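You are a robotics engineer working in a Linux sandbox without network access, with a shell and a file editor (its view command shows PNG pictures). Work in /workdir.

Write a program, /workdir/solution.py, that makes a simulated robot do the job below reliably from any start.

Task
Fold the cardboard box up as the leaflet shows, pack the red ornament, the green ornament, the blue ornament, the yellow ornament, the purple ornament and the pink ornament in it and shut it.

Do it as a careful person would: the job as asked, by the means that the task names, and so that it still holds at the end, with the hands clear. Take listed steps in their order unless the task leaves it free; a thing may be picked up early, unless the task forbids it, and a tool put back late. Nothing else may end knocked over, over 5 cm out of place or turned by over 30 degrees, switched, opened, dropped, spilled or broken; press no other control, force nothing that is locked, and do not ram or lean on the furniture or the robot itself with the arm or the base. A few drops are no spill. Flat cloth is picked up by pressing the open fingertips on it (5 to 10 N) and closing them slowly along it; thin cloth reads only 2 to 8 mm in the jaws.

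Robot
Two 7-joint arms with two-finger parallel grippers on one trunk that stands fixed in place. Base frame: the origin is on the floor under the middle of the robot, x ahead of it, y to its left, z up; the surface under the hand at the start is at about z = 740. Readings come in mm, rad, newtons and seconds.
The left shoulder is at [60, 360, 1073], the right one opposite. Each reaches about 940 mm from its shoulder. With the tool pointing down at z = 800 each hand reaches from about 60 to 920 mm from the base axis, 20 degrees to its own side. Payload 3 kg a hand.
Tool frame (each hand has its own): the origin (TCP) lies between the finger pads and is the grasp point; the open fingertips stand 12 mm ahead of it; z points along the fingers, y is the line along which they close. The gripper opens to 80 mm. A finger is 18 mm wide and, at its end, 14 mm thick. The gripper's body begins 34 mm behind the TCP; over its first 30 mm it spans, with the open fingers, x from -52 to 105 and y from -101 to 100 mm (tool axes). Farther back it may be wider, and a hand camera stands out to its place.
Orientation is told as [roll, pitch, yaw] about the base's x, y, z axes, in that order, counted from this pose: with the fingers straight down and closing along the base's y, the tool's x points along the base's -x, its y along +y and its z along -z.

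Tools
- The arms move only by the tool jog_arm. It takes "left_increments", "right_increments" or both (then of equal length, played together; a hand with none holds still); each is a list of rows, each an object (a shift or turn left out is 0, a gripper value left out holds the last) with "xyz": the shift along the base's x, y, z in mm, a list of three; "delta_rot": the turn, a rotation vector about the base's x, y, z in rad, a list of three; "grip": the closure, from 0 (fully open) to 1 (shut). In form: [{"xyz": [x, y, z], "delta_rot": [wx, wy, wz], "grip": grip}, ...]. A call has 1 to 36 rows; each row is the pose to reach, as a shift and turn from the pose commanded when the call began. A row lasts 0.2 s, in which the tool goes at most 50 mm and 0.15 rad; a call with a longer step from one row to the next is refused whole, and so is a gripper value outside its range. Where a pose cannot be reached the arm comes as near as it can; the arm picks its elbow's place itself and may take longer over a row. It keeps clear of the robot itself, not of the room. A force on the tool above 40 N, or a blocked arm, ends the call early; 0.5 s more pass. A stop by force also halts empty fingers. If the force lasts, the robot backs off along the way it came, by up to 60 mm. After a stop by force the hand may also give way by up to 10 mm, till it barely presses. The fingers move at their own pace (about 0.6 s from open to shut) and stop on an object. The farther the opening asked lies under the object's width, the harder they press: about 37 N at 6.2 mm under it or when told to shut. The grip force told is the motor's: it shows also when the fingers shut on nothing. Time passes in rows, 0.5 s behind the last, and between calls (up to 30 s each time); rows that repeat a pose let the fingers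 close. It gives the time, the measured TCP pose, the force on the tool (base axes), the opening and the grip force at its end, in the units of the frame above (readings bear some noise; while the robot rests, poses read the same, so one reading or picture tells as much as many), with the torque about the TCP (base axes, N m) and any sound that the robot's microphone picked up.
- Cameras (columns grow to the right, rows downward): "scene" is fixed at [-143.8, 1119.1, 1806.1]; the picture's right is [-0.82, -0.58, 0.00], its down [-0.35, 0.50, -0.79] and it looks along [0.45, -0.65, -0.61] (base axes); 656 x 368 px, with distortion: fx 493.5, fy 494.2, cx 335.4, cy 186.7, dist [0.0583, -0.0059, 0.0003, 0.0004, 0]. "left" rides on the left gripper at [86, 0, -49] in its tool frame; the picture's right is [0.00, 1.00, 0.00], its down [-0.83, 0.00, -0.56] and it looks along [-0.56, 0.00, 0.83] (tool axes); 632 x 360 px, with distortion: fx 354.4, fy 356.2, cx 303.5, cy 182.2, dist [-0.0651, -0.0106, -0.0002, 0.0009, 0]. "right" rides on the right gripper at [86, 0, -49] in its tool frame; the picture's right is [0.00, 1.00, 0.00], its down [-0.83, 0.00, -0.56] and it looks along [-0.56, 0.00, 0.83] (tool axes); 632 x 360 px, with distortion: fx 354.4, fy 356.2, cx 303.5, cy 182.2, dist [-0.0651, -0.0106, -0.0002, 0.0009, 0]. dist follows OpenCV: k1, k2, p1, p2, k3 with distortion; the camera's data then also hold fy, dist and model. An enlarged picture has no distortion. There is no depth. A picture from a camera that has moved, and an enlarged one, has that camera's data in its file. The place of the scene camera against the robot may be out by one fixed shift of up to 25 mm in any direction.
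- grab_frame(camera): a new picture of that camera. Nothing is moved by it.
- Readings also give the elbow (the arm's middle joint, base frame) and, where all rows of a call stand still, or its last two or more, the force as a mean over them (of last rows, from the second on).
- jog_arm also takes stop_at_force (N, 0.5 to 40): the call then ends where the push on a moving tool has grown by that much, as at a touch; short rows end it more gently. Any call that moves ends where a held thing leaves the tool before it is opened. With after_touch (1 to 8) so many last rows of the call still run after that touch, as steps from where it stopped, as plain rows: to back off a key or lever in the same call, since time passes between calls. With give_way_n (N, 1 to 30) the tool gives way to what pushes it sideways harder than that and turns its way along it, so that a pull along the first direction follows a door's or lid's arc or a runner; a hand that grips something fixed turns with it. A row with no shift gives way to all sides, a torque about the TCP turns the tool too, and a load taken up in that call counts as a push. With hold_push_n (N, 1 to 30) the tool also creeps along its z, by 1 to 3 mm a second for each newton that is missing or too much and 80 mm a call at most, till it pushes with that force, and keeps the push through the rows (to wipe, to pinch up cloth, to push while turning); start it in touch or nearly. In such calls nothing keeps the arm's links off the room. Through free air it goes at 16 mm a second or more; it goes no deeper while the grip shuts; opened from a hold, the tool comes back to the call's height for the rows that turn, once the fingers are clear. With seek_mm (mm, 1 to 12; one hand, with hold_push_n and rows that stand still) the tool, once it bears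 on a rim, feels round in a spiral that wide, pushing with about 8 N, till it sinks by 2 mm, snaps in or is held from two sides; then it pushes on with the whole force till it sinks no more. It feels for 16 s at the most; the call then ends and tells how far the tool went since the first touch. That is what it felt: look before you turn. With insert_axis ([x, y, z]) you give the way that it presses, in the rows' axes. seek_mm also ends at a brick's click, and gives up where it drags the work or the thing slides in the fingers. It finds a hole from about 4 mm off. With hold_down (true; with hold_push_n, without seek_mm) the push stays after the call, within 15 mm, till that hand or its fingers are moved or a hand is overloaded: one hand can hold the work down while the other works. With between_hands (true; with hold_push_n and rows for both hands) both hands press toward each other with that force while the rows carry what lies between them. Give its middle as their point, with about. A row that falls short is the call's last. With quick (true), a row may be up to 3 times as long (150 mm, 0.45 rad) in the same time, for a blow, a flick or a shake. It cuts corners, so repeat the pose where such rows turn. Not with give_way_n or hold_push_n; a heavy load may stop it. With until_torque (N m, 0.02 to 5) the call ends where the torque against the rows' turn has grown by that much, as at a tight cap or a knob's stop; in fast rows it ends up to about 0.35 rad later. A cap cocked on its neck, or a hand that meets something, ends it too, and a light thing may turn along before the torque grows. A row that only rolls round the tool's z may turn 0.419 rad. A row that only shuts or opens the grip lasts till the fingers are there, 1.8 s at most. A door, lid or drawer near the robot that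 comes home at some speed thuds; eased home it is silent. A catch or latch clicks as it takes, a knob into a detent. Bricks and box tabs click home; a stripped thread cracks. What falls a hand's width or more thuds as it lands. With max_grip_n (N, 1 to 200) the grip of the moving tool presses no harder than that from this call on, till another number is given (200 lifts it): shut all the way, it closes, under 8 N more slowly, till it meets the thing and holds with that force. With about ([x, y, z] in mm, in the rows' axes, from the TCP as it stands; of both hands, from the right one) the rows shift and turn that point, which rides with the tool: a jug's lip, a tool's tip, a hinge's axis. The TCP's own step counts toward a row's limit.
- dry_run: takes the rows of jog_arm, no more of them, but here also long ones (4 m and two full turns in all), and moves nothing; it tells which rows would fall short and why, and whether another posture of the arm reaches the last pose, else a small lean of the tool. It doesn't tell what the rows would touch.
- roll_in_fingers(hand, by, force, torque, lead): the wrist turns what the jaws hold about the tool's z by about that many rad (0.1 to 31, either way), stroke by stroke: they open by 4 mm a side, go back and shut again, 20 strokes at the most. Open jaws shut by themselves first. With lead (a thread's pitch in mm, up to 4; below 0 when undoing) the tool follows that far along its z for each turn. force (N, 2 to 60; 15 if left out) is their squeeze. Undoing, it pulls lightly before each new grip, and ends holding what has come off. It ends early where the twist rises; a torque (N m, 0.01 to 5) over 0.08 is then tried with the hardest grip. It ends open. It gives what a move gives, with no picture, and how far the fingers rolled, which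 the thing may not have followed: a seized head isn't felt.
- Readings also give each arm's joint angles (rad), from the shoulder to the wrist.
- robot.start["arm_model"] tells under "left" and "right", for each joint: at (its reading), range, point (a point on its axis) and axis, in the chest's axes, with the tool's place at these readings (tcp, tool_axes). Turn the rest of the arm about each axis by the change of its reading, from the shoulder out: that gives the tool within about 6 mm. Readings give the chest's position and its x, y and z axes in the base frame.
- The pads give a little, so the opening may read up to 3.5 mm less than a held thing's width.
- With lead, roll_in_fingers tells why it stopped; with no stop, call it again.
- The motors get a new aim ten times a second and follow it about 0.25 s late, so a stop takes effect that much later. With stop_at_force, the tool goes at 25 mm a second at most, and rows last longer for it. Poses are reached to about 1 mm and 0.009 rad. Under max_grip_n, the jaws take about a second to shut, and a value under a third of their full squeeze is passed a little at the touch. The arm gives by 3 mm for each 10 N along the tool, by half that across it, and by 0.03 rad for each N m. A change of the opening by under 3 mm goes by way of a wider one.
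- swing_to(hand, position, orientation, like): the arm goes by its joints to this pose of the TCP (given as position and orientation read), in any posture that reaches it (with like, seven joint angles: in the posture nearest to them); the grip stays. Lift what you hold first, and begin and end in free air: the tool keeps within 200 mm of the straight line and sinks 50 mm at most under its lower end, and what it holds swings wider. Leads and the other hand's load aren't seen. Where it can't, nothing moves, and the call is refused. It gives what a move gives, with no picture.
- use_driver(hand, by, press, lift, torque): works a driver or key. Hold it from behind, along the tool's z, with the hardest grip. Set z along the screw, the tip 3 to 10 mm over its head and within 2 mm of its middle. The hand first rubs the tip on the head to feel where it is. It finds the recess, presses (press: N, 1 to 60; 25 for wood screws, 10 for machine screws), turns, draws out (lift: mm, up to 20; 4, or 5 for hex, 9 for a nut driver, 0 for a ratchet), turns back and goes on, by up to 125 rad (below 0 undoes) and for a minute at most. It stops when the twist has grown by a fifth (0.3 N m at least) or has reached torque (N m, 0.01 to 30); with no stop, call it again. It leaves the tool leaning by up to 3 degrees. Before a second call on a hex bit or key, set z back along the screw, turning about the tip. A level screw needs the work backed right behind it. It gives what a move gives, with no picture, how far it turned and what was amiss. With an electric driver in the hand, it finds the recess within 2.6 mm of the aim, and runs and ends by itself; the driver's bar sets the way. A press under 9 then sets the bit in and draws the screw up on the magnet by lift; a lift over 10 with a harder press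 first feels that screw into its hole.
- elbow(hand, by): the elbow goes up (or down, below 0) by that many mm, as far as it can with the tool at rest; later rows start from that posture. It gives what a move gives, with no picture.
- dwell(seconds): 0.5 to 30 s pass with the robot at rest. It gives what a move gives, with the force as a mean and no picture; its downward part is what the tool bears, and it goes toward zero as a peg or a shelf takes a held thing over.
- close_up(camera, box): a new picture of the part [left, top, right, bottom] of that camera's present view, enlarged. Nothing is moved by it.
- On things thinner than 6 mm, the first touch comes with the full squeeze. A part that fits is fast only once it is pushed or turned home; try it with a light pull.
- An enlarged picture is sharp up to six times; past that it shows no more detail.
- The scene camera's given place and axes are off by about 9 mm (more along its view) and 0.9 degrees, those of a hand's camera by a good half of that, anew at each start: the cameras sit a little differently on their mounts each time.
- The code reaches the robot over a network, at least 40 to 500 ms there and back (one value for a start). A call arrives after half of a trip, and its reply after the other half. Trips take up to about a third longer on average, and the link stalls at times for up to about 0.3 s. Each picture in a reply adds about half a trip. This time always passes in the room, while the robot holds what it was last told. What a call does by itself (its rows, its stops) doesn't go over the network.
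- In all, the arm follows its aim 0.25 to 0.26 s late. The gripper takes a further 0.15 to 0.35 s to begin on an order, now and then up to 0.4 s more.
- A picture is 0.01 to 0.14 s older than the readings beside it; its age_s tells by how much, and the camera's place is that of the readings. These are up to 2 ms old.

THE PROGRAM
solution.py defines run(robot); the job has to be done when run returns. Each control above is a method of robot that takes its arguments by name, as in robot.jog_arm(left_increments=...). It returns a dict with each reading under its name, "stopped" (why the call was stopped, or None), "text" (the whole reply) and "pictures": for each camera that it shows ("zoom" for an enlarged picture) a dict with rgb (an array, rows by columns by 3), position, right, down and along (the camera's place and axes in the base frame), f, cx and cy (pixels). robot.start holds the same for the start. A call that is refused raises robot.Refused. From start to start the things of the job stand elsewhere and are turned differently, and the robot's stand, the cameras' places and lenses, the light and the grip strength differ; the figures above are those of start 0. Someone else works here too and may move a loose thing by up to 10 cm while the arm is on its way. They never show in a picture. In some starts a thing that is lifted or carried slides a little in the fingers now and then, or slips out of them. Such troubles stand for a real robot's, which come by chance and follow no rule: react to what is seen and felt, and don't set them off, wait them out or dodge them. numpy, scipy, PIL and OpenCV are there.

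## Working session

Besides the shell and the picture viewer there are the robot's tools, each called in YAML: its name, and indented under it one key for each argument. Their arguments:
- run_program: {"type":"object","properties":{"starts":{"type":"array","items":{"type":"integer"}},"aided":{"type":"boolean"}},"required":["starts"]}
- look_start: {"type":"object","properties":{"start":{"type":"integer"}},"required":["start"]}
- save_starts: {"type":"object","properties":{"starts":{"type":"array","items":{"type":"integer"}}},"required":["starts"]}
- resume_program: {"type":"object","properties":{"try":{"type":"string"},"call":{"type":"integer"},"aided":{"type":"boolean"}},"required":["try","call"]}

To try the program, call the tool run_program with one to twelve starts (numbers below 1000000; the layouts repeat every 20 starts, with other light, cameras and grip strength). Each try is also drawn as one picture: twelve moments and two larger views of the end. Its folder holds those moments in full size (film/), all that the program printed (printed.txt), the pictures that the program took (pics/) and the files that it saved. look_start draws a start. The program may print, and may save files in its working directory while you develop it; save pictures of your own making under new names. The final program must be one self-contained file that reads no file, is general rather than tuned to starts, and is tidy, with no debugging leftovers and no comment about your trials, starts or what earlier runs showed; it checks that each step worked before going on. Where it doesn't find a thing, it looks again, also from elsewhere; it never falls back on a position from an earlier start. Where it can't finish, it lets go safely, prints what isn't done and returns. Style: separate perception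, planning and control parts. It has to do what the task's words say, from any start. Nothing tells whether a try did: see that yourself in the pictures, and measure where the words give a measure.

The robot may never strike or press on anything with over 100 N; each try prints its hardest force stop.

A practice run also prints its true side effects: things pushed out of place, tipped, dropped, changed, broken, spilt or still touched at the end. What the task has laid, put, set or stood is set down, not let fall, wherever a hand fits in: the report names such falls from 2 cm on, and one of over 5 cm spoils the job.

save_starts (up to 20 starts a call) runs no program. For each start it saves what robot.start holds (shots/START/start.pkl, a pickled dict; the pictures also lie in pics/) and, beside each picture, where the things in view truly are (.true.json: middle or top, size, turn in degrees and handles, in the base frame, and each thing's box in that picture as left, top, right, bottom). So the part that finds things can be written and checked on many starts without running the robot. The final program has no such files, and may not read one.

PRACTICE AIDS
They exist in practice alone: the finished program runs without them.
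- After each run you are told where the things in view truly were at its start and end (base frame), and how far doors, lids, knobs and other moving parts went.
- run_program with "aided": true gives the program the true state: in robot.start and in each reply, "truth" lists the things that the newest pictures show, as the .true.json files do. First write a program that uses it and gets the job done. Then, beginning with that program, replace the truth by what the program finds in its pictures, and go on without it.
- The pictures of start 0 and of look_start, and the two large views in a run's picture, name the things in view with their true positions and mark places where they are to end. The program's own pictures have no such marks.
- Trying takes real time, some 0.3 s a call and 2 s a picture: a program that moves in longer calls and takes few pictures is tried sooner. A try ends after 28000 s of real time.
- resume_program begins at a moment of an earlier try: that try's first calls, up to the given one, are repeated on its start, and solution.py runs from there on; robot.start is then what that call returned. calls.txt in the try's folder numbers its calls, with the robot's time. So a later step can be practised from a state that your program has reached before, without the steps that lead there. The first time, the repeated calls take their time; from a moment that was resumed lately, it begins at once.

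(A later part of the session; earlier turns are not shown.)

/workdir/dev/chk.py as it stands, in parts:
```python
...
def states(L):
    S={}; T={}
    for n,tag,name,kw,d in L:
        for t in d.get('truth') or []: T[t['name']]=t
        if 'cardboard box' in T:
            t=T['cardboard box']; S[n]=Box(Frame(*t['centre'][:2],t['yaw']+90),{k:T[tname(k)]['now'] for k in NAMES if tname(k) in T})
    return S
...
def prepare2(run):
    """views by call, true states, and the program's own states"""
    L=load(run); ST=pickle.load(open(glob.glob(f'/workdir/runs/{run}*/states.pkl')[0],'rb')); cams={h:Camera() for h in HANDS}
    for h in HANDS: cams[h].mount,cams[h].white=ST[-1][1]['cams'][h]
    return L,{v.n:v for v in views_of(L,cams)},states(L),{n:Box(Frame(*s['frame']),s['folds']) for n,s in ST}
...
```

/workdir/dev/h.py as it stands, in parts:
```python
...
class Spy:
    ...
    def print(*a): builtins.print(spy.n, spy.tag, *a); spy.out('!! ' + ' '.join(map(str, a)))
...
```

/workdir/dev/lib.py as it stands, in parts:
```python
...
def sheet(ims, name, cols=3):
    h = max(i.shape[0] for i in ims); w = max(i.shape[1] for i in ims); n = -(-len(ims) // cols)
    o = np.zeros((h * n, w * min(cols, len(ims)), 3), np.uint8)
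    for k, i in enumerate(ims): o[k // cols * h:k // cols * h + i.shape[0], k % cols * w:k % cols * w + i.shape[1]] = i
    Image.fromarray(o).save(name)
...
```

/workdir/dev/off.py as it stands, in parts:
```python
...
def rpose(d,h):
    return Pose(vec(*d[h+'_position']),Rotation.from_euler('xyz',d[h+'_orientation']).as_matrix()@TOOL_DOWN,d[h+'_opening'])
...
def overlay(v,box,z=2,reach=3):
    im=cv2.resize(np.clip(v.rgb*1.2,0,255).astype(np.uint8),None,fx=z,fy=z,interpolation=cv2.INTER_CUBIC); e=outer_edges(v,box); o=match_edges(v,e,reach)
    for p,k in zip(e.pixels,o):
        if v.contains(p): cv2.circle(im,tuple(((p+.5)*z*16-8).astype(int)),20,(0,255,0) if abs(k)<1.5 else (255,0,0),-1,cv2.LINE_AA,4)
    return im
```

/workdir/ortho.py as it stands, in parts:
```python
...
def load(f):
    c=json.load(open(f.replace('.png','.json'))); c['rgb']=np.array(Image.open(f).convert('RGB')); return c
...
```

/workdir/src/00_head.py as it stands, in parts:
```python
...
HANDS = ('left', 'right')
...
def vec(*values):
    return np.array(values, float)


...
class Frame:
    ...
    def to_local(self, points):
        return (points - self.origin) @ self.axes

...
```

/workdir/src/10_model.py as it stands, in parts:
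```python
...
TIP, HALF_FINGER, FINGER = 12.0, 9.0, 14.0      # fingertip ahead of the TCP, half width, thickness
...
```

```bash
cd /workdir && python3 - <<'EOF'
exec(open('/workdir/dev/chk.py').read())
ims=[]
for run,n in (('067_start3',31),('067_start7',263),('067_start1',275)):
    L,Vs,S,E=prepare2(run)
    n=max(k for k in E if k<=n and L[k][2]=='grab_frame' and k-1 in Vs)
    if run!='067_start3': n=[k for k in E if k<=n][-1]
    print(run,n,S[n].frame.to_local(E[n].frame.origin),{k:round(v) for k,v in E[n].folds.items() if 'lid' in k or 'wing' in k or k in('flap','back wall')})
    ims+=[overlay(Vs[k],E[n],1) for k in (n-1,n)]
sheet(ims,cols=2)
EOF
```

```text
067_start3 31 [ 0.89 -0.21  0.  ] {'back wall': 0, 'lid': 0, 'flap': 0, 'left wing': 0, 'right wing': 0}
067_start7 263 [-0.7   0.33  0.  ] {'back wall': 43, 'lid': 5, 'flap': 51, 'left wing': 52, 'right wing': 52}
067_start1 271 [-0.89  0.07  0.  ] {'back wall': 44, 'lid': 4, 'flap': 50, 'left wing': 52, 'right wing': 52}
```

View /workdir/m.png

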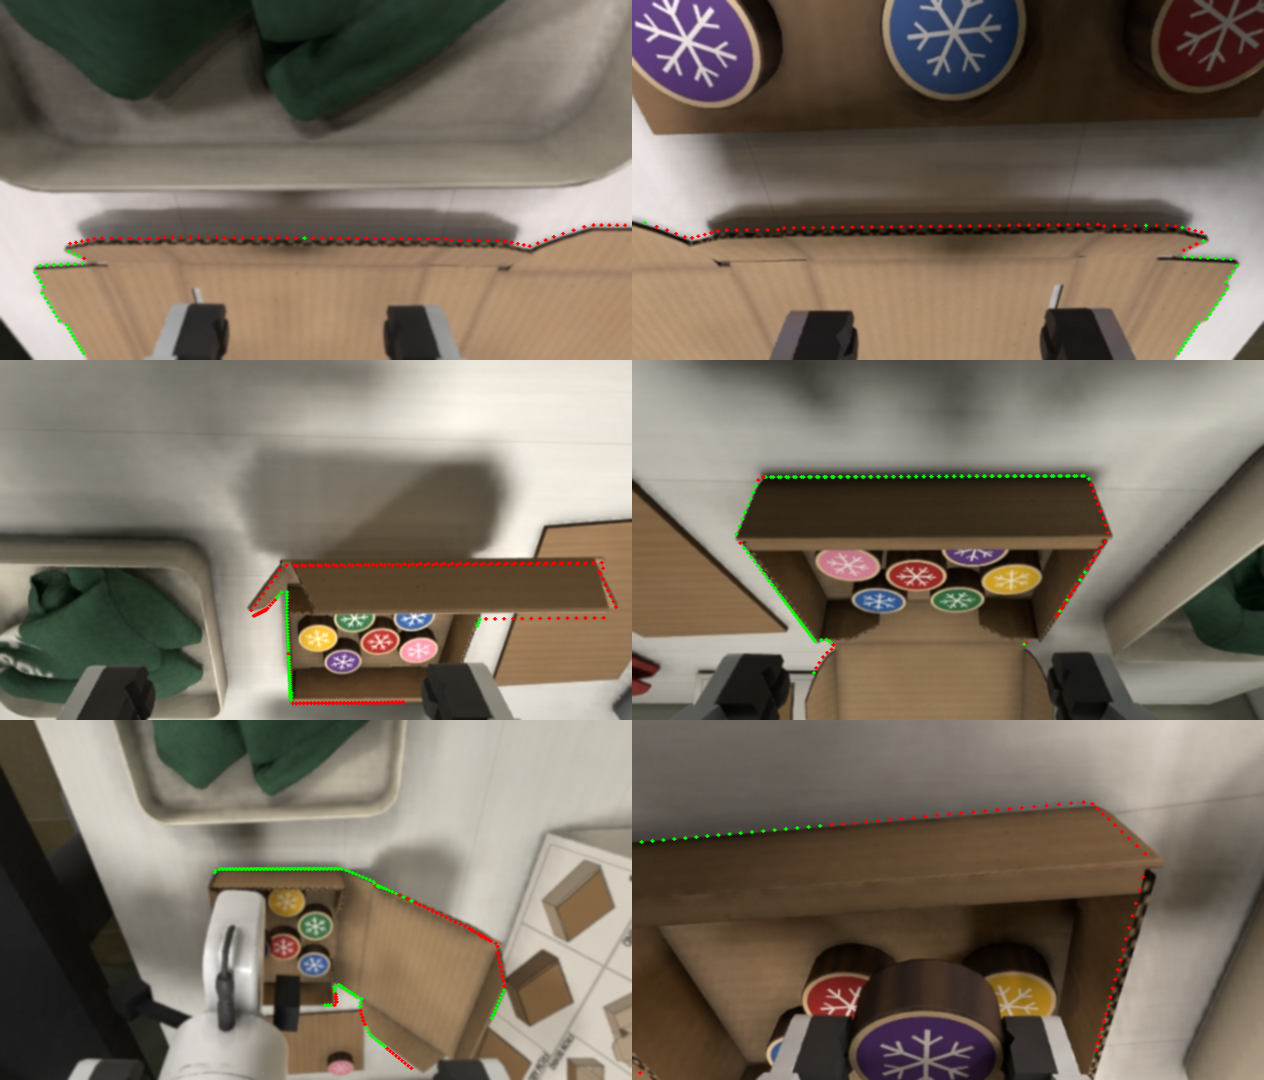

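```bash
cd /workdir && cat >> dev/chk.py <<'EOF'
def dump(run,a,b,hands='lr'):
    L=load(run); S=states(L)
    for n,tag,name,kw,d in L[a:b+1]:
        if name=='grab_frame': continue
        F=S[n].frame; o=''
        for h in HANDS:
            if h[0] in hands:
                p=rpose(d,h); o+=' | %s %s o%.1f F%s'%(h[0],np.round(F.to_local(p.position+TIP*p.axes[:,2]),1),p.opening,np.round(vec(*d[h+'_wrist_force'])@F.axes).astype(int))
        T=' '.join(''.join(w[0] for w in t['name'].split()[2:])+'%.0f'%t['now'] for t in d.get('truth') or [] if 'now' in t and abs(t['now'])>.6)
        print(n,name[:3],''.join(k[0]+str(len(v)) for k,v in kw.items() if 'incr' in k),o,T,(d.get('stopped') or '')[:50])
EOF
python3 - <<'EOF'
exec(open('/workdir/dev/chk.py').read())
print('s0'); dump('067_start0',22,23); dump('067_start0',34,35)
print('s1'); dump('067_start1',12,13);dump('067_start1',22,23); dump('067_start1',34,35)
print('s2'); dump('067_start2',12,13); dump('067_start2',24,25); dump('067_start2',36,37); dump('067_start2',46,47); dump('067_start2',56,56); dump('067_start2',67,67); dump('067_start2',78,78)
print('s7'); dump('067_start7',22,23); dump('067_start7',32,32)
L=load('067_start1'); print(L[23][4]['text'][:900]); print(L[22][4]['left_joint angles'])
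EOF
```

```text
s0
22 jog l11r11  | l [ -0.2 139.3   1.4] o48.1 F[0 0 4] | r [   0.1 -137.9    1.5] o47.9 F[0 0 3]  
23 jog l27r27  | l [ -0.4 131.3  22. ] o48.1 F[0 4 0] | r [  -0.5 -130.    20.8] o47.9 F[ 0 -4  1] ls23 rs26 stopped in row 19 (left hand): the force on the to
34 jog l11r11  | l [ -0.1 138.4   1.6] o48.1 F[0 2 3] | r [  -1.2 -139.3    1.5] o47.7 F[-2 -1  4] ls13 rs15 
35 jog l27r27  | l [  0.4 143.1  51. ] o48.1 F[ 0  0 -1] | r [   3.4 -131.3   49.2] o47.9 F[ 0  0 -1] rs50 ls15 
s1
12 jog l11r11  | l [ -0.1 115.3   4.2] o47.7 F[-3  2  7] | r [  -1.  -115.1    4.3] o48.2 F[-1 -2  8]  
13 jog l9r9  | l [-10.7 113.4   4.5] o47.6 F[3 0 8] | r [   7.5 -115.1    4.4] o47.8 F[-1 -1  8]  
22 jog l11r11  | l [  0.3 138.3   1.4] o47.7 F[0 2 4] | r [  -2.5 -138.2    1.4] o47.8 F[0 0 2]  
23 jog l27r27  | l [  0.1 135.3   1.5] o47.7 F[-1  1  0] | r [  -2.2 -137.     1.7] o48.1 F[ 0 -1  1]  stopped in row 3 (left hand): the force on the too
34 jog l11r11  | l [  0.9 138.2   1.6] o48.0 F[0 0 3] | r [  -2.3 -138.1    1.6] o48.1 F[-1 -1  2]  
35 jog l27r27  | l [ -1.8 136.7  49.4] o48.0 F[ 0 -1  0] | r [   0.4 -136.6   50.5] o48.1 F[ 1 -1  0] ls30 rs30 
s2
12 jog l11r11  | l [  1.4 116.9   4.3] o48.0 F[ 0  4 10] | r [   1.5 -113.3    4.5] o48.0 F[-3 -2  8]  
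13 jog l16r16  | l [  7.  115.2   4.4] o47.7 F[-2  0  2] | r [   0.9 -115.4    4.6] o48.0 F[0 0 1]  stopped in row 5 (left hand): the force on the too
24 jog l11r11  | l [  2.3 115.2   4.2] o48.0 F[-2  6 12] | r [   0.9 -115.1    4.4] o48.2 F[-1 -1  5]  
25 jog l16r16  | l [  7.  114.2   4.6] o48.1 F[0 1 2] | r [  -3.3 -114.2    4.5] o47.9 F[ 1 -1  2]  stopped in row 10 (left hand): the force on the to
36 jog l11r11  | l [  0.7 115.6   4.3] o47.5 F[-1  4  7] | r [   0.6 -114.3    4.3] o47.6 F[-1 -3  8]  
37 jog l9r9  | l [  7.4 116.4   4.4] o47.7 F[-2  3  8] | r [  -0.8 -112.2    4.2] o48.1 F[-4 -3  8]  
46 jog l11r11  | l [ -0.1 139.3   1.5] o47.9 F[0 0 4] | r [   2.6 -136.8    1.5] o47.9 F[ 1 -1  2]  
47 jog l27r27  | l [ -1.1 137.8  48.7] o48.2 F[0 1 0] | r [   0.9 -136.4   50.3] o47.9 F[-1  0  0] ls30 rs30 
56 jog l36r36  | l [-0.6 75.  20.5] o48.1 F[0 5 7] | r [  0.8 -72.8  21.3] o47.9 F[ 0 -4  4] ls141 rs141 lbe-10 rbe-12 lfe-10 rfe-11 stopped in row 31 (left hand): the force on the to
67 jog l36r36  | l [ 0.8 73.8 20. ] o47.8 F[1 5 8] | r [  1.2 -72.7  20.7] o48.2 F[ 1 -5  4] ls143 rs142 lbe-17 rbe-14 lfe-16 rfe-14 stopped in row 31 (left hand): the force on the to
78 jog l36r36  | l [ 1.6 72.2 16.1] o47.9 F[ 0 20 26] | r [  2.8 -72.3  16.2] o48.0 F[ -5 -19  24] ls151 rs150 lbe-34 rbe-31 lfe-33 rfe-30 
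s7
22 jog l11r11  | l [  0.2 138.4   1.7] o48.1 F[-1  1  4] | r [  -1.1 -137.8    1.4] o48.0 F[1 1 2]  
23 jog l27r27  | l [ -2.3 136.8  50.1] o48.0 F[0 1 1] | r [   1.  -136.6   50.5] o48.0 F[ 1  0 -1] ls30 rs29 
32 jog l36r36  | l [-0.1 71.8 16.8] o48.1 F[-4 16 25] | r [ -0.5 -72.5  17.4] o47.9 F[ -6 -17  21] ls150 rs149 rbe-28 lfe-29 lbe-29 rfe-27 
clock: 29.8
left_position: [461.4, 243.6, 753.4]
left_orientation: [0.0, 0.138, -1.6]
left_wrist_force: [-0.7, 0.8, -0.2]
left_wrist_torque: [-0.04, -0.01, 0.0]
left_opening: 47.7
left_grasp_force: 0.1
left_joint angles: [2.175, -0.935, -2.053, 2.454, -1.501, 0.932, -0.29]
left_elbow: [274.9, 546.4, 1231.0]
right_position: [454.5, -25.3, 753.6]
right_orientation: [0.001, 0.141, 1.546]
right_wrist_force: [-0.4, -0.6, 0.7]
right_wrist_torque: [0.0, -0.01, -0.04]
right_opening: 48.1
right_grasp_force: 0.1
right_joint angles: [0.564, 0.564, 0.131, 2.211, -0.377, 0.494, -0.524]
right_elbow: [253.5, -225.1, 1295.7]
left joints allow a turn about the tool's z of: [3.316, -2.443]
right joints allow a turn about the tool's z of: [3.491, -3.491]
chest position: [-0.1, 0.0, 1073.0]
chest axes: [[1.0, 0.0, 0.0], [0.0, 1.0, -0.0001], [0.0, 0.0001, 1.0]]
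stops so far: 1, the hardest at 40 N
stopped in
[2.168, -0.934, -2.054, 2.456, -1.503, 0.93, -0.295]
```

```bash
cd /workdir && python3 - <<'EOF'
exec(open('/workdir/dev/chk.py').read())
dump('067_start2',86,99)
L=load('067_start2')
for n in (91,92,96): 
    d=L[n][4]; print(n,d['left_joint angles'],d['left_elbow'],d['right_joint angles'],d['right_elbow'])
print([ (k,len(v)) for k,v in L[92][3].items()]); print(np.round([r['xyz'] for r in L[92][3]['left_increments'][14:20]]))
print('s1'); dump('067_start1',96,112,'r'); dump('067_start1',179,181,'l'); dump('067_start1',199,201,'l')
print('s7'); dump('067_start7',84,94,'r'); dump('067_start7',161,163,'l'); dump('067_start7',239,249,'r')
EOF
```

```text
86 jog r6  | l [ 20.5 125.1 222.8] o80.1 F[-1  0  0] | r [ 89.2 -56.2  63.5] o79.9 F[0 1 0] rbe-29 rs91 lbe-33 ls92 
89 jog r4  | l [ 20.6 125.2 222.7] o80.1 F[0 0 0] | r [ 89.4 -56.4   9.7] o79.9 F[0 0 0] rbe-29 rs91 lbe-33 ls92 
90 jog r8  | l [ 20.6 125.2 222.7] o80.1 F[0 1 0] | r [ 89.7 -55.1   4.6] o79.9 F[-1  0  1] rbe-29 rs91 lbe-33 ls92 stopped in row 7 (right hand): the force on the to
91 jog r5  | l [ 20.2 125.  223. ] o80.1 F[0 0 1] | r [ 89.7 -55.    4.1] o79.8 F[-6 -6 24] rbe-29 rs91 lbe-33 ls92 
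92 jog l36  | l [-96.9  58.3   9.9] o0.0 F[0 0 0] | r [ 90.3 -55.6   4. ] o79.8 F[-5 -5 24] lfe65 rbe-29 rs91 
93 jog r2  | l [-110.1   73.1    9.9] o0.0 F[-1  0  1] | r [ 70.2 -47.4  67. ] o79.9 F[-1  0  0] lfe37 rbe-29 rs91 ls91 
94 jog l2  | l [-111.2   72.3    9.8] o7.8 F[-1  0  0] | r [ 69.  -48.3  66.8] o79.9 F[ 1 -1  1] lfe43 rbe-29 rs91 ls91 
95 jog r2  | l [-111.2   72.3    9.8] o7.8 F[ 0  1 -1] | r [ 69.  -48.3  66.8] o79.9 F[0 0 0] lfe43 rbe-29 rs91 ls91 
96 jog l7r7  | l [-110.2   71.9   33.4] o8.5 F[1 1 6] | r [ 68.1 -46.4  67.6] o79.9 F[0 0 1] lfe32 rbe-29 wt1 fw2 bw-2 rs91 ls92 stopped in row 2 (left hand): the arm was blocked 
97 jog l2  | l [-109.7   71.7   34.6] o15.9 F[0 0 0] | r [ 69.  -46.4  67.2] o79.9 F[ 0 -1  0] lfe31 rbe-29 wt1 fw1 rs91 ls93 
98 jog r2  | l [-109.7   71.7   34.6] o15.9 F[0 0 0] | r [ 69.  -46.4  67.2] o79.9 F[0 0 0] lfe31 rbe-29 wt1 fw1 rs91 ls93 
99 jog l7r7  | l [-109.7   71.7   34.6] o15.9 F[ 0  0 -1] | r [ 69.  -46.4  67.2] o79.9 F[0 0 1] lfe31 rbe-29 wt1 fw1 rs91 ls93 stopped in row 1 (left hand): the arm was blocked 
91 [1.419, -1.007, -1.183, 2.684, -0.983, 1.223, -0.595] [101.1, 619.5, 1268.9] [0.695, 0.714, 0.11, 1.965, 0.068, 0.374, -0.86] [260.9, -181.8, 1259.4]
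92 [0.946, 0.351, -0.208, 2.641, 2.789, 0.005, -3.599] [184.0, 220.9, 1343.7] [0.695, 0.716, 0.11, 1.962, 0.068, 0.374, -0.86] [260.9, -181.8, 1259.4]
96 [0.951, 0.265, -0.199, 2.665, 2.737, -0.052, -3.541] [166.6, 234.7, 1358.3] [0.634, 0.567, 0.173, 2.018, 0.014, 0.469, -0.813] [242.8, -207.1, 1295.3]
[('left_increments', 36)]
[[-126.  -61. -213.]
 [-118.  -64. -213.]
 [-110.  -66. -213.]
 [-103.  -66. -213.]
 [ -99.  -65. -213.]
 [ -95.  -65. -212.]]
s1
96 jog r23  | r [-103.9  -12.1   61.1] o43.9 F[-2  0  0] lbe-24 iw5 wt6 fw83 rfe91 ls88 
97 jog r19  | r [-56.3 -11.6  22.1] o44.3 F[1 0 5] wt98 fw89 iw14 lbe-24 rfe91 lfe91 ls90 
98 jog l2  | r [-56.3 -11.5  21.6] o44.3 F[1 0 5] wt98 fw90 iw14 rfe91 lbe-24 lfe90 rs90 
99 jog l3  | r [-55.4 -10.7  21.4] o44.2 F[0 0 5] wt98 fw90 iw14 rfe91 lfe90 rs90 ls90 lbe-24 
100 jog r5  | r [-55.4 -12.   21.6] o30.4 F[0 0 2] iw34 wt98 fw90 rfe90 lfe90 rs90 ls90 lbe-24 stopped in row 5 (right hand): the held thing left
101 jog r1  | r [-55.3 -11.9  21.3] o30.3 F[1 0 2] iw34 wt98 fw90 rfe90 lfe90 rs90 ls90 lbe-24 stopped in row 1 (right hand): the held thing left
102 jog r1  | r [-55.7 -11.9  21.4] o30.1 F[ 0 -1  3] iw34 wt98 fw90 rfe90 lfe90 rs90 ls90 lbe-24 stopped in row 1 (right hand): the held thing left
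103 jog r1  | r [-54.9 -12.   21.4] o30.4 F[0 0 2] iw34 wt98 fw90 rfe90 lfe90 rs90 ls90 lbe-24 stopped in row 1 (right hand): the held thing left
104 jog r1  | r [-54.9 -12.1  21.3] o30.4 F[1 0 2] iw34 wt98 fw90 rfe90 lfe90 rs90 ls90 lbe-24 stopped in row 1 (right hand): the held thing left
105 jog r1  | r [-54.9 -12.   21.2] o30.4 F[ 0 -3  5] iw34 wt98 fw90 rfe90 lfe90 rs90 ls90 lbe-24 
106 jog r3  | r [-58.4 -11.   18.6] o26.1 F[1 1 0] iw48 wt98 fw91 rfe90 lfe90 rs90 ls90 lbe-24 stopped in row 3 (right hand): the held thing left
107 jog r2  | r [-57.7 -11.5  16.1] o31.1 F[1 0 2] iw47 fw90 wt98 rfe90 lfe90 rs90 ls90 lbe-24 
108 jog r4  | r [-67.  -11.2  15.2] o10.3 F[-1  1  7] iw105 fw91 wt75 rfe90 lfe90 rs90 ls90 lbe-24 
109 jog r4  | r [-66.2 -10.4  14.9] o9.0 F[2 0 9] iw106 fw90 wt74 rfe90 lfe90 rs90 ls90 lbe-24 
110 jog r4  | r [-66.3 -10.4  14.5] o9.7 F[2 0 7] iw102 fw90 wt78 rfe90 lfe90 rs90 ls90 lbe-24 
111 jog r6  | r [-66.  -10.3  11.2] o9.7 F[1 0 9] iw99 fw90 wt81 rfe90 lfe90 rs90 ls90 lbe-24 
112 jog r2  | r [-67.  -11.4  11. ] o40.5 F[-1 -1 -1] fw89 iw98 wt81 rfe90 lfe90 rs90 ls90 lbe-24 
179 jog l15  | l [137.8  53.7 160.8] o0.2 F[3 4 2] rfe90 iw98 fw90 lf83 wt82 rs90 llw51 l5 
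180 jog l18  | l [182.6  45.6 120.6] o0.2 F[-1  0  0] rfe90 lf42 iw98 fw90 wt82 llw51 rs90 
181 jog l16  | l [166.6  46.2 181.8] o19.9 F[0 0 0] rfe90 iw98 fw90 wt82 rs90 lf40 lfe90 llw51 
199 jog l15  | l [143.9  46.  165.5] o2.4 F[ 6  3 14] rfe90 lf2 iw98 fw90 wt82 rs90 llw51 l3 
200 jog l18  | l [181.7  45.2 120.3] o2.4 F[-2  0 -1] rfe90 lf106 iw98 fw90 wt82 llw51 rs90 l2 
201 jog l16  | l [166.5  45.1 181.1] o20.0 F[0 0 0] rfe90 iw98 fw90 wt82 rs90 lf55 lfe90 llw51 
s7
84 jog r23  | r [-104.9  -10.6   60.4] o43.9 F[-2  1  0] lbe-28 iw6 wt7 fw82 rfe92 ls89 
85 jog r19  | r [-57.6 -11.3  21.5] o44.9 F[4 0 5] wt98 fw90 iw16 lbe-28 rfe93 lfe90 ls90 
86 jog l2  | r [-57.  -11.3  21.1] o44.6 F[1 0 5] wt98 fw90 iw16 rfe93 lbe-28 lfe90 rs90 
87 jog l3  | r [-57.  -10.4  20.6] o44.5 F[1 0 6] wt98 fw90 iw16 rfe92 lfe90 rs90 ls90 lbe-28 
88 jog r5  | r [-54.8 -11.1  20.3] o31.1 F[-1  1  4] iw34 wt98 fw90 rfe91 lfe90 rs90 ls90 lbe-28 
89 jog r3  | r [-58.8 -11.4  17.1] o27.6 F[-2 -2  6] iw50 wt98 fw91 rfe91 lfe90 rs90 ls90 lbe-28 
90 jog r4  | r [-62.7 -10.2  15.2] o19.0 F[-2 -1  8] iw87 fw91 wt77 rfe93 lfe93 rs90 ls90 lbe-28 
91 jog r4  | r [-66.3 -10.8  14.6] o9.1 F[ 1 -1  6] iw110 fw90 wt70 rfe90 lfe90 rs90 ls90 lbe-28 
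92 jog r4  | r [-65.8 -10.2  13.4] o9.5 F[1 1 3] iw104 fw90 wt77 rfe90 lfe90 rs90 ls90 lbe-28 
93 jog r6  | r [-65.9 -10.2  10.3] o9.6 F[1 0 8] iw99 fw90 wt82 rfe90 lfe90 rs90 ls90 lbe-28 
94 jog r2  | r [-65.9 -10.5  11.4] o40.5 F[0 1 0] iw97 fw89 wt82 rfe90 lfe90 rs90 ls90 lbe-28 
161 jog l15  | l [139.7  44.1 159.6] o2.7 F[ 0 -1  0] rfe90 iw98 fw90 wt83 rs90 l5 llw51 
162 jog l18  | l [184.2  44.6 120.6] o2.7 F[0 0 0] rfe90 lf104 iw98 fw90 wt83 rs90 llw51 l5 
163 jog l16  | l [166.9  44.2 181.6] o19.7 F[0 0 0] rfe90 iw98 fw90 wt83 lf54 rs90 llw51 lfe90 
240 jog r3  | r [ 104.1 -257.1   38.9] o60.2 F[-1  1  0] rlw51 rbe94 rs90 llw51 
241 jog r8  | r [ 105.1 -257.    14.2] o60.2 F[0 0 1] rlw51 rbe94 rs90 
242 jog r2  | r [ 105.  -257.    13.8] o40.1 F[0 0 1] rlw51 rbe94 rs90 stopped in row 1 (right hand): the held thing left
243 jog r2  | r [ 105.2 -257.3   13.7] o40.1 F[ 0 -1  0] rlw51 rbe94 rs90 
244 jog r9  | r [-10.8 -51.2  56.4] o40.1 F[ 0  0 -1] rs90 rfe90 wt83 iw96 rbe94 fw89 bw44 lfe90 
247 jog r17  | r [-10.9 -52.5  10.6] o40.1 F[0 1 1] rs90 rfe90 iw96 rbe94 wt83 fw89 bw44 lfe90 stopped in row 15 (right hand): the force on the t
248 jog r2  | r [-13.8 -49.2  10.6] o45.3 F[0 0 0] rs90 rfe90 iw96 wt83 fw89 rbe94 bw44 lfe90 
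249 jog r3  | r [-14.4 -49.5  62.4] o45.3 F[0 0 0] rs90 rfe90 wt83 iw96 fw89 rbe94 bw44 lfe90 
```

View /workdir/runs/067_start2/film.png

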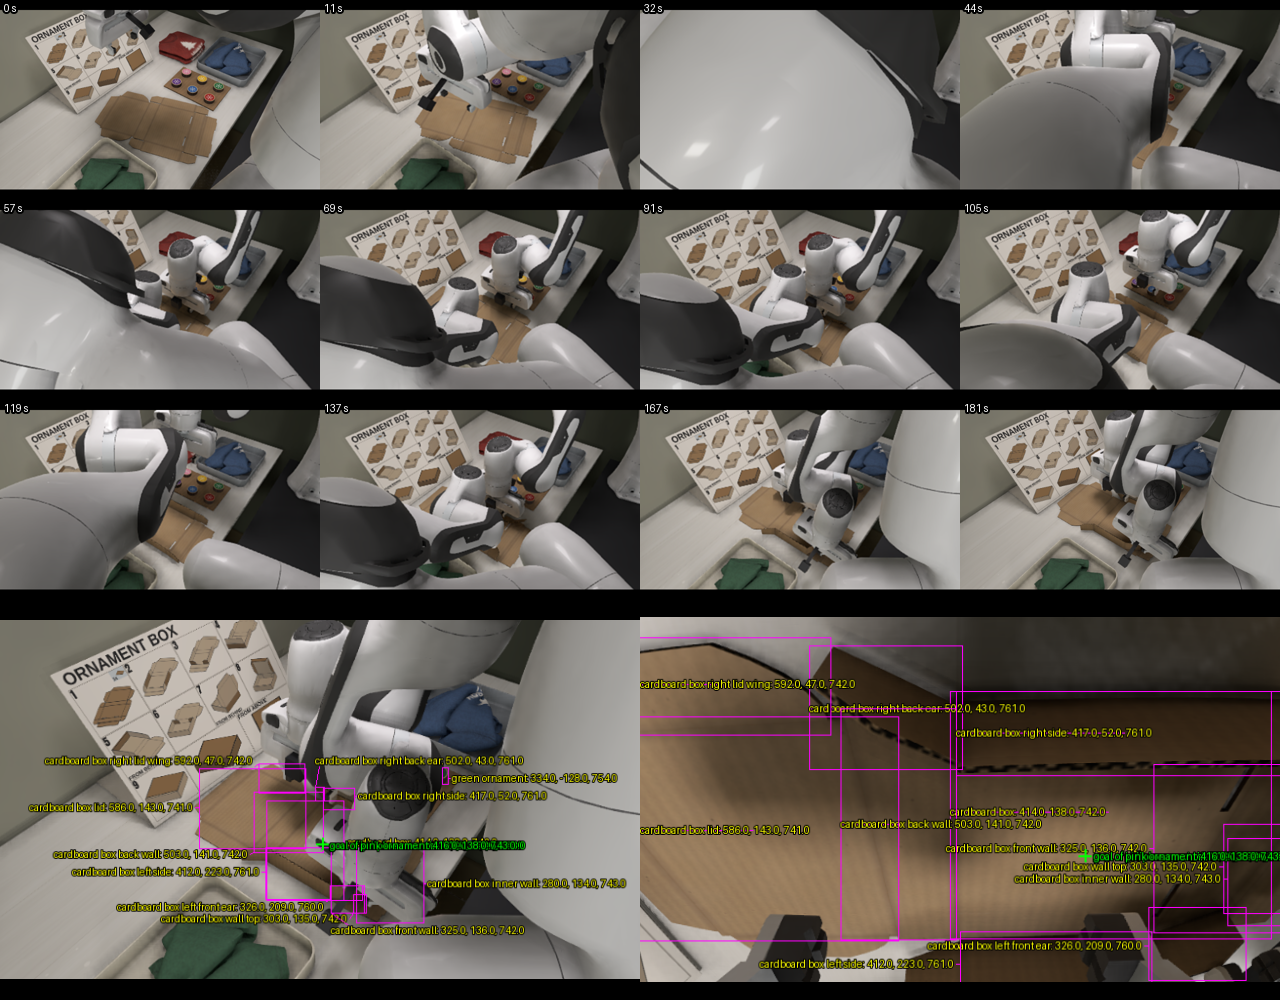

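```bash
cd /workdir && ls && wc -l src/*.py && cat mk2 && cat src/00_head.py src/10_model.py
```

```text
__pycache__
dev
m.png
m2.png
mk
mk2
ortho.py
pics
runs
shots
solution.py
src
src_bak_0750
start0
   97 src/00_head.py
  145 src/10_model.py
  237 src/20_perception.py
   39 src/22_room.py
   61 src/24_ornaments.py
  459 src/30_planning.py
   98 src/40_arms.py
  106 src/50_bench.py
  369 src/60_job.py
 1611 total
#!/bin/bash
# ./mk2            -> final solution.py ; ./mk2 dev/x.py -> dev build
cd /workdir
if [ $# = 0 ]; then cat src/[0-9]*.py > solution.py; else cat src/[0-9]*.py dev/h.py "$@" > solution.py; fi
python3 -m py_compile solution.py
"""Fold a cardboard mailer box from its flat blank, pack six ornaments in it and shut it.

The file has five parts: geometry, the model of the box, perception, planning and control.
Lengths are in mm and angles in degrees.  The box frame has its origin on the table under the
middle of the box's base: u points to the lid, v to the left and w up.
"""
import math
from collections import namedtuple
from contextlib import suppress
from functools import partial
from itertools import product

import cv2
import numpy as np
from scipy import ndimage
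from scipy.optimize import least_squares
from scipy.spatial.transform import Rotation

HANDS = ('left', 'right')
SIDE = {'left': 1, 'right': -1}
OTHER = {'left': 'right', 'right': 'left'}
TABLE_Z = 740.0


class Trouble(Exception):
    """A step cannot be finished."""


class Mishap(Trouble):
    """A try at a step went wrong; the step may be tried again."""


# ======================================================================================
# Geometry
# ======================================================================================

def vec(*values):
    return np.array(values, float)


def sin(angle):
    return math.sin(math.radians(angle))


def cos(angle):
    return math.cos(math.radians(angle))


def unit(v):
    return v / np.linalg.norm(v, axis=-1, keepdims=True)


def turn(axis, angle):
    """Rotation matrix about a unit axis."""
    x, y, z = axis
    k = np.array([[0, -z, y], [z, 0, -x], [-y, x, 0]])
    return np.eye(3) + sin(angle) * k + (1 - cos(angle)) * k @ k


def heading(angle):
    """Unit vector in the u-w plane, raised by the angle from the u axis."""
    return vec(cos(angle), 0, sin(angle))


U, V, W = np.eye(3)
TOOL_DOWN = np.diag([-1.0, 1.0, -1.0])

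Pose = namedtuple('Pose', 'position axes opening')


class Frame:
    """A place and a turn on the table."""

    def __init__(self, x, y, angle, z=TABLE_Z):
        self.origin, self.angle, self.axes = vec(x, y, z), angle, turn(W, angle)

    def to_base(self, points):
        return self.origin + points @ self.axes.T

    def to_local(self, points):
        return (points - self.origin) @ self.axes

    def moved(self, u=0.0, v=0.0, angle=0.0):
        x, y, z = self.to_base(vec(u, v, 0))
        return Frame(x, y, self.angle + angle, z)

    def towards(self, other, share):
        x, y, z = self.origin + share * (other.origin - self.origin)
        return Frame(x, y, self.angle + share * (other.angle - self.angle), z)

    def near(self, other, distance, angle):
        return np.linalg.norm(self.origin - other.origin) < distance and abs(self.angle - other.angle) < angle

    def path(self, poses):
        """Hand poses given in this frame, told in the base frame."""
        return [Pose(self.to_base(p.position), self.axes @ p.axes, p.opening) for p in poses]



# ======================================================================================
# The box as the leaflet shows it: card panels joined by creases
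# ======================================================================================

PLY = 1.4                                       # half the card's thickness
HALF_LENGTH, HALF_WIDTH = 69.0, 86.5            # the base, from its middle to its creases
SIDE_HEIGHT, WALL_HEIGHT, WALL_TOP = 38.5, 39.0, 6.0
EAR_HINGE, LID_LENGTH, LID_HALF_WIDTH = 66.0, 128.0, 82.0
ORNAMENT_RADIUS, ORNAMENT_HEIGHT = 21.0, 16.0

# In the flat blank a panel hangs on its parent at a crease that lies so far out in that direction.
Panel = namedtuple('Panel', 'parent outward crease outline')


def cut_blank():
    def across(*half):
        return vec(*half, *[(u, -v) for u, v in reversed(half)])

    def ear(length):
        return vec((65.7, 89.4), (65.7, 123.1), (45.7 + length, 123.1), (65.7 + length, 113), (65.7 + length, 89.4))

    panels = {
        'base': Panel(None, U, 0, across((-69.1, 86.5), (69.1, 86.5))),
        'front wall': Panel('base', -U, 69.1, across((-109, 86.8), (-69.1, 86.8))),
        'wall top': Panel('front wall', -U, 108.2, across((-115, 83.4), (-108.2, 83.4))),
        'inner wall': Panel('wall top', -U, 115, across((-151.7, 80.4), (-115, 83.4))),
        'back wall': Panel('base', U, 69.1, across((69.1, 86), (109, 86))),
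        'lid': Panel('back wall', U, 108.2, across((108.2, 82.5), (235.8, 82.5))),
        'flap': Panel('lid', U, 235.6, across((235.6, 77.1), (266.2, 65.2)))}
    side_wall = vec((-66.6, 86.5), (-66.6, 125), (66.6, 125), (66.6, 86.5))
    tab = vec((-151.7, 30), (-154.7, 32), (-154.7, 63), (-151.7, 65))
    wing = vec((113.5, 82), (116.6, 91), (123.6, 98.7), (133.8, 105.6), (147.3, 112.7), (216.7, 112.7), (228.9, 82))
    for hand, side in SIDE.items():
        panels[hand + ' side'] = Panel('base', side * V, 86.5, side_wall * (1, side))
        panels[hand + ' front ear'] = Panel(hand + ' side', -U, 65.7, ear(50.3) * (-1, side))
        panels[hand + ' back ear'] = Panel(hand + ' side', U, 65.7, ear(45.9) * (1, side))
        panels[hand + ' tab'] = Panel('inner wall', -U, 151.7, tab * (1, side))
        panels[hand + ' wing'] = Panel('lid', side * V, 82, wing * (1, side))
    return panels


PANELS = cut_blank()
NAMES = list(PANELS)


class Box:
    """Where the box stands and how far each panel is folded up."""

    def __init__(self, frame, folds=None):
        self.frame, self.folds = frame, {**dict.fromkeys(NAMES, 0.0), **(folds or {})}

    def folded(self, folds):
        return Box(self.frame, {**self.folds, **folds})

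    def placed(self, frame):
        return Box(frame, self.folds)

    def placements(self):
        """Rotations and shifts that take each panel from the flat blank to the base frame."""
        done = {None: (self.frame.axes, self.frame.to_base(PLY * W))}
        for name, panel in PANELS.items():
            axes, shift = done[panel.parent]
            fold = turn((panel.outward[1], -panel.outward[0], 0), self.folds[name])
            hinge = panel.crease * panel.outward
            done[name] = axes @ fold, shift + axes @ (hinge - fold @ hinge)
        return np.array([done[name][0] for name in NAMES]), np.array([done[name][1] for name in NAMES])

    def locate(self, panels, points):
        """Points of the flat blank, each on the panel with that index, in the base frame."""
        axes, shifts = self.placements()
        return np.einsum('nij,nj->ni', axes[panels], points) + shifts[panels]


def outline_normals(outline):
    """The outward normal of each edge of a convex outline."""
    step = np.roll(outline, -1, 0) - outline
    normals = unit(step[:, ::-1] * (1, -1))
    return normals * np.sign(np.sum(normals * (outline - outline.mean(0)), 1))[:, None]


def prism(outline, low, high):
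    """A convex solid as planes (normal, offset), always nine of them."""
    normals = outline_normals(outline)
    planes = [(*n, 0, n @ p) for n, p in zip(normals, outline)] + [(0, 0, -1, -low)]
    return vec(*planes, *[(0, 0, 1, high)] * (9 - len(planes)))


def moved_solids(solids, axes, shifts):
    normals = solids[..., :3] @ np.swapaxes(axes, -1, -2)
    return np.dstack([normals, solids[..., 3] + np.sum(normals * shifts[..., None, :], -1)])


def sample_edges(spacing=4.0):
    """Points along all panel outlines: the panel's index, the point, the way along and the way out."""
    rows = []
    for index, panel in enumerate(PANELS.values()):
        for start, end, out in zip(panel.outline, np.roll(panel.outline, -1, 0), outline_normals(panel.outline)):
            count = int(np.linalg.norm(end - start) / spacing)
            rows += [(index, *(start + (end - start) * (k + 0.5) / count), 0, *unit(end - start), 0, *out, 0)
                     for k in range(count)]
    rows = np.array(rows)
    return rows[:, 0].astype(int), rows[:, 1:4], rows[:, 4:7], rows[:, 7:]


def sample_faces(spacing=5.0):
    """Points all over the panels: the panel's index and the point."""
    grid = np.mgrid[-160:270:spacing, -125:125:spacing, 0:1].reshape(3, -1).T
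    panels, points = np.nonzero(np.all(PANEL_SOLIDS[..., :3] @ grid.T < PANEL_SOLIDS[..., 3:], 1))
    return np.concatenate([panels, EDGE_PANEL]), np.concatenate([grid[points], EDGE_POINT])


def block(x0, x1, y0, y1, z0, z1):
    return prism(vec((x0, y0), (x0, y1), (x1, y1), (x1, y0)), z0, z1)


PANEL_SOLIDS = np.array([prism(panel.outline, -PLY, PLY) for panel in PANELS.values()])
EDGE_PANEL, EDGE_POINT, EDGE_ALONG, EDGE_OUT = sample_edges()
EDGE_IS_CUT = np.all([(EDGE_PANEL == k) | np.any((EDGE_POINT + 0.45 * EDGE_OUT) @ solid[:, :3].T > solid[:, 3] + 0.3, 1)
                      for k, solid in enumerate(PANEL_SOLIDS)], 0)
CARD_PANEL, CARD_POINT = sample_faces()

# The hand in its tool frame.
OPEN, SHUT = 80.0, 0.0
TIP, HALF_FINGER, FINGER = 12.0, 9.0, 14.0      # fingertip ahead of the TCP, half width, thickness
CAMERA_PLACE, CAMERA_SLANT = (86.0, 0.0, -49.0), 34.2
FINGER_SOLIDS = np.array([block(-HALF_FINGER, HALF_FINGER, 0, FINGER, -34, TIP),
                          prism(vec((0, -5.5), (FINGER, -5.5), (26.5, -27), (26.5, -34), (0, -34)),
                                -HALF_FINGER, HALF_FINGER)[:, [2, 0, 1, 3]]])
BODY_SOLIDS = np.array([block(-20, 20, -101, 101, -45, -34), block(-31, 31, -101, 101, -115, -45),
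                        block(-52, 0, -25, 25, -90, -45), block(0, 106, -26, 26, -90, -34), block(-57, 57, -57, 57, -330, -105)])


def hand_solids(pose, with_body=True):
    """The two fingers and, if wanted, the gripper's body, its camera and the wrist."""
    finger = moved_solids(FINGER_SOLIDS, np.eye(3), pose.opening / 2 * V)
    parts = [finger, finger * (1, -1, 1, 1)] + [BODY_SOLIDS] * with_body
    return moved_solids(np.concatenate(parts), pose.axes, pose.position)


def clearance(pose, points):
    """How far the hand stays from the nearest of the points."""
    solids = hand_solids(pose)
    return np.min(np.max(solids[..., :3] @ points.T - solids[..., 3:], 1))
```

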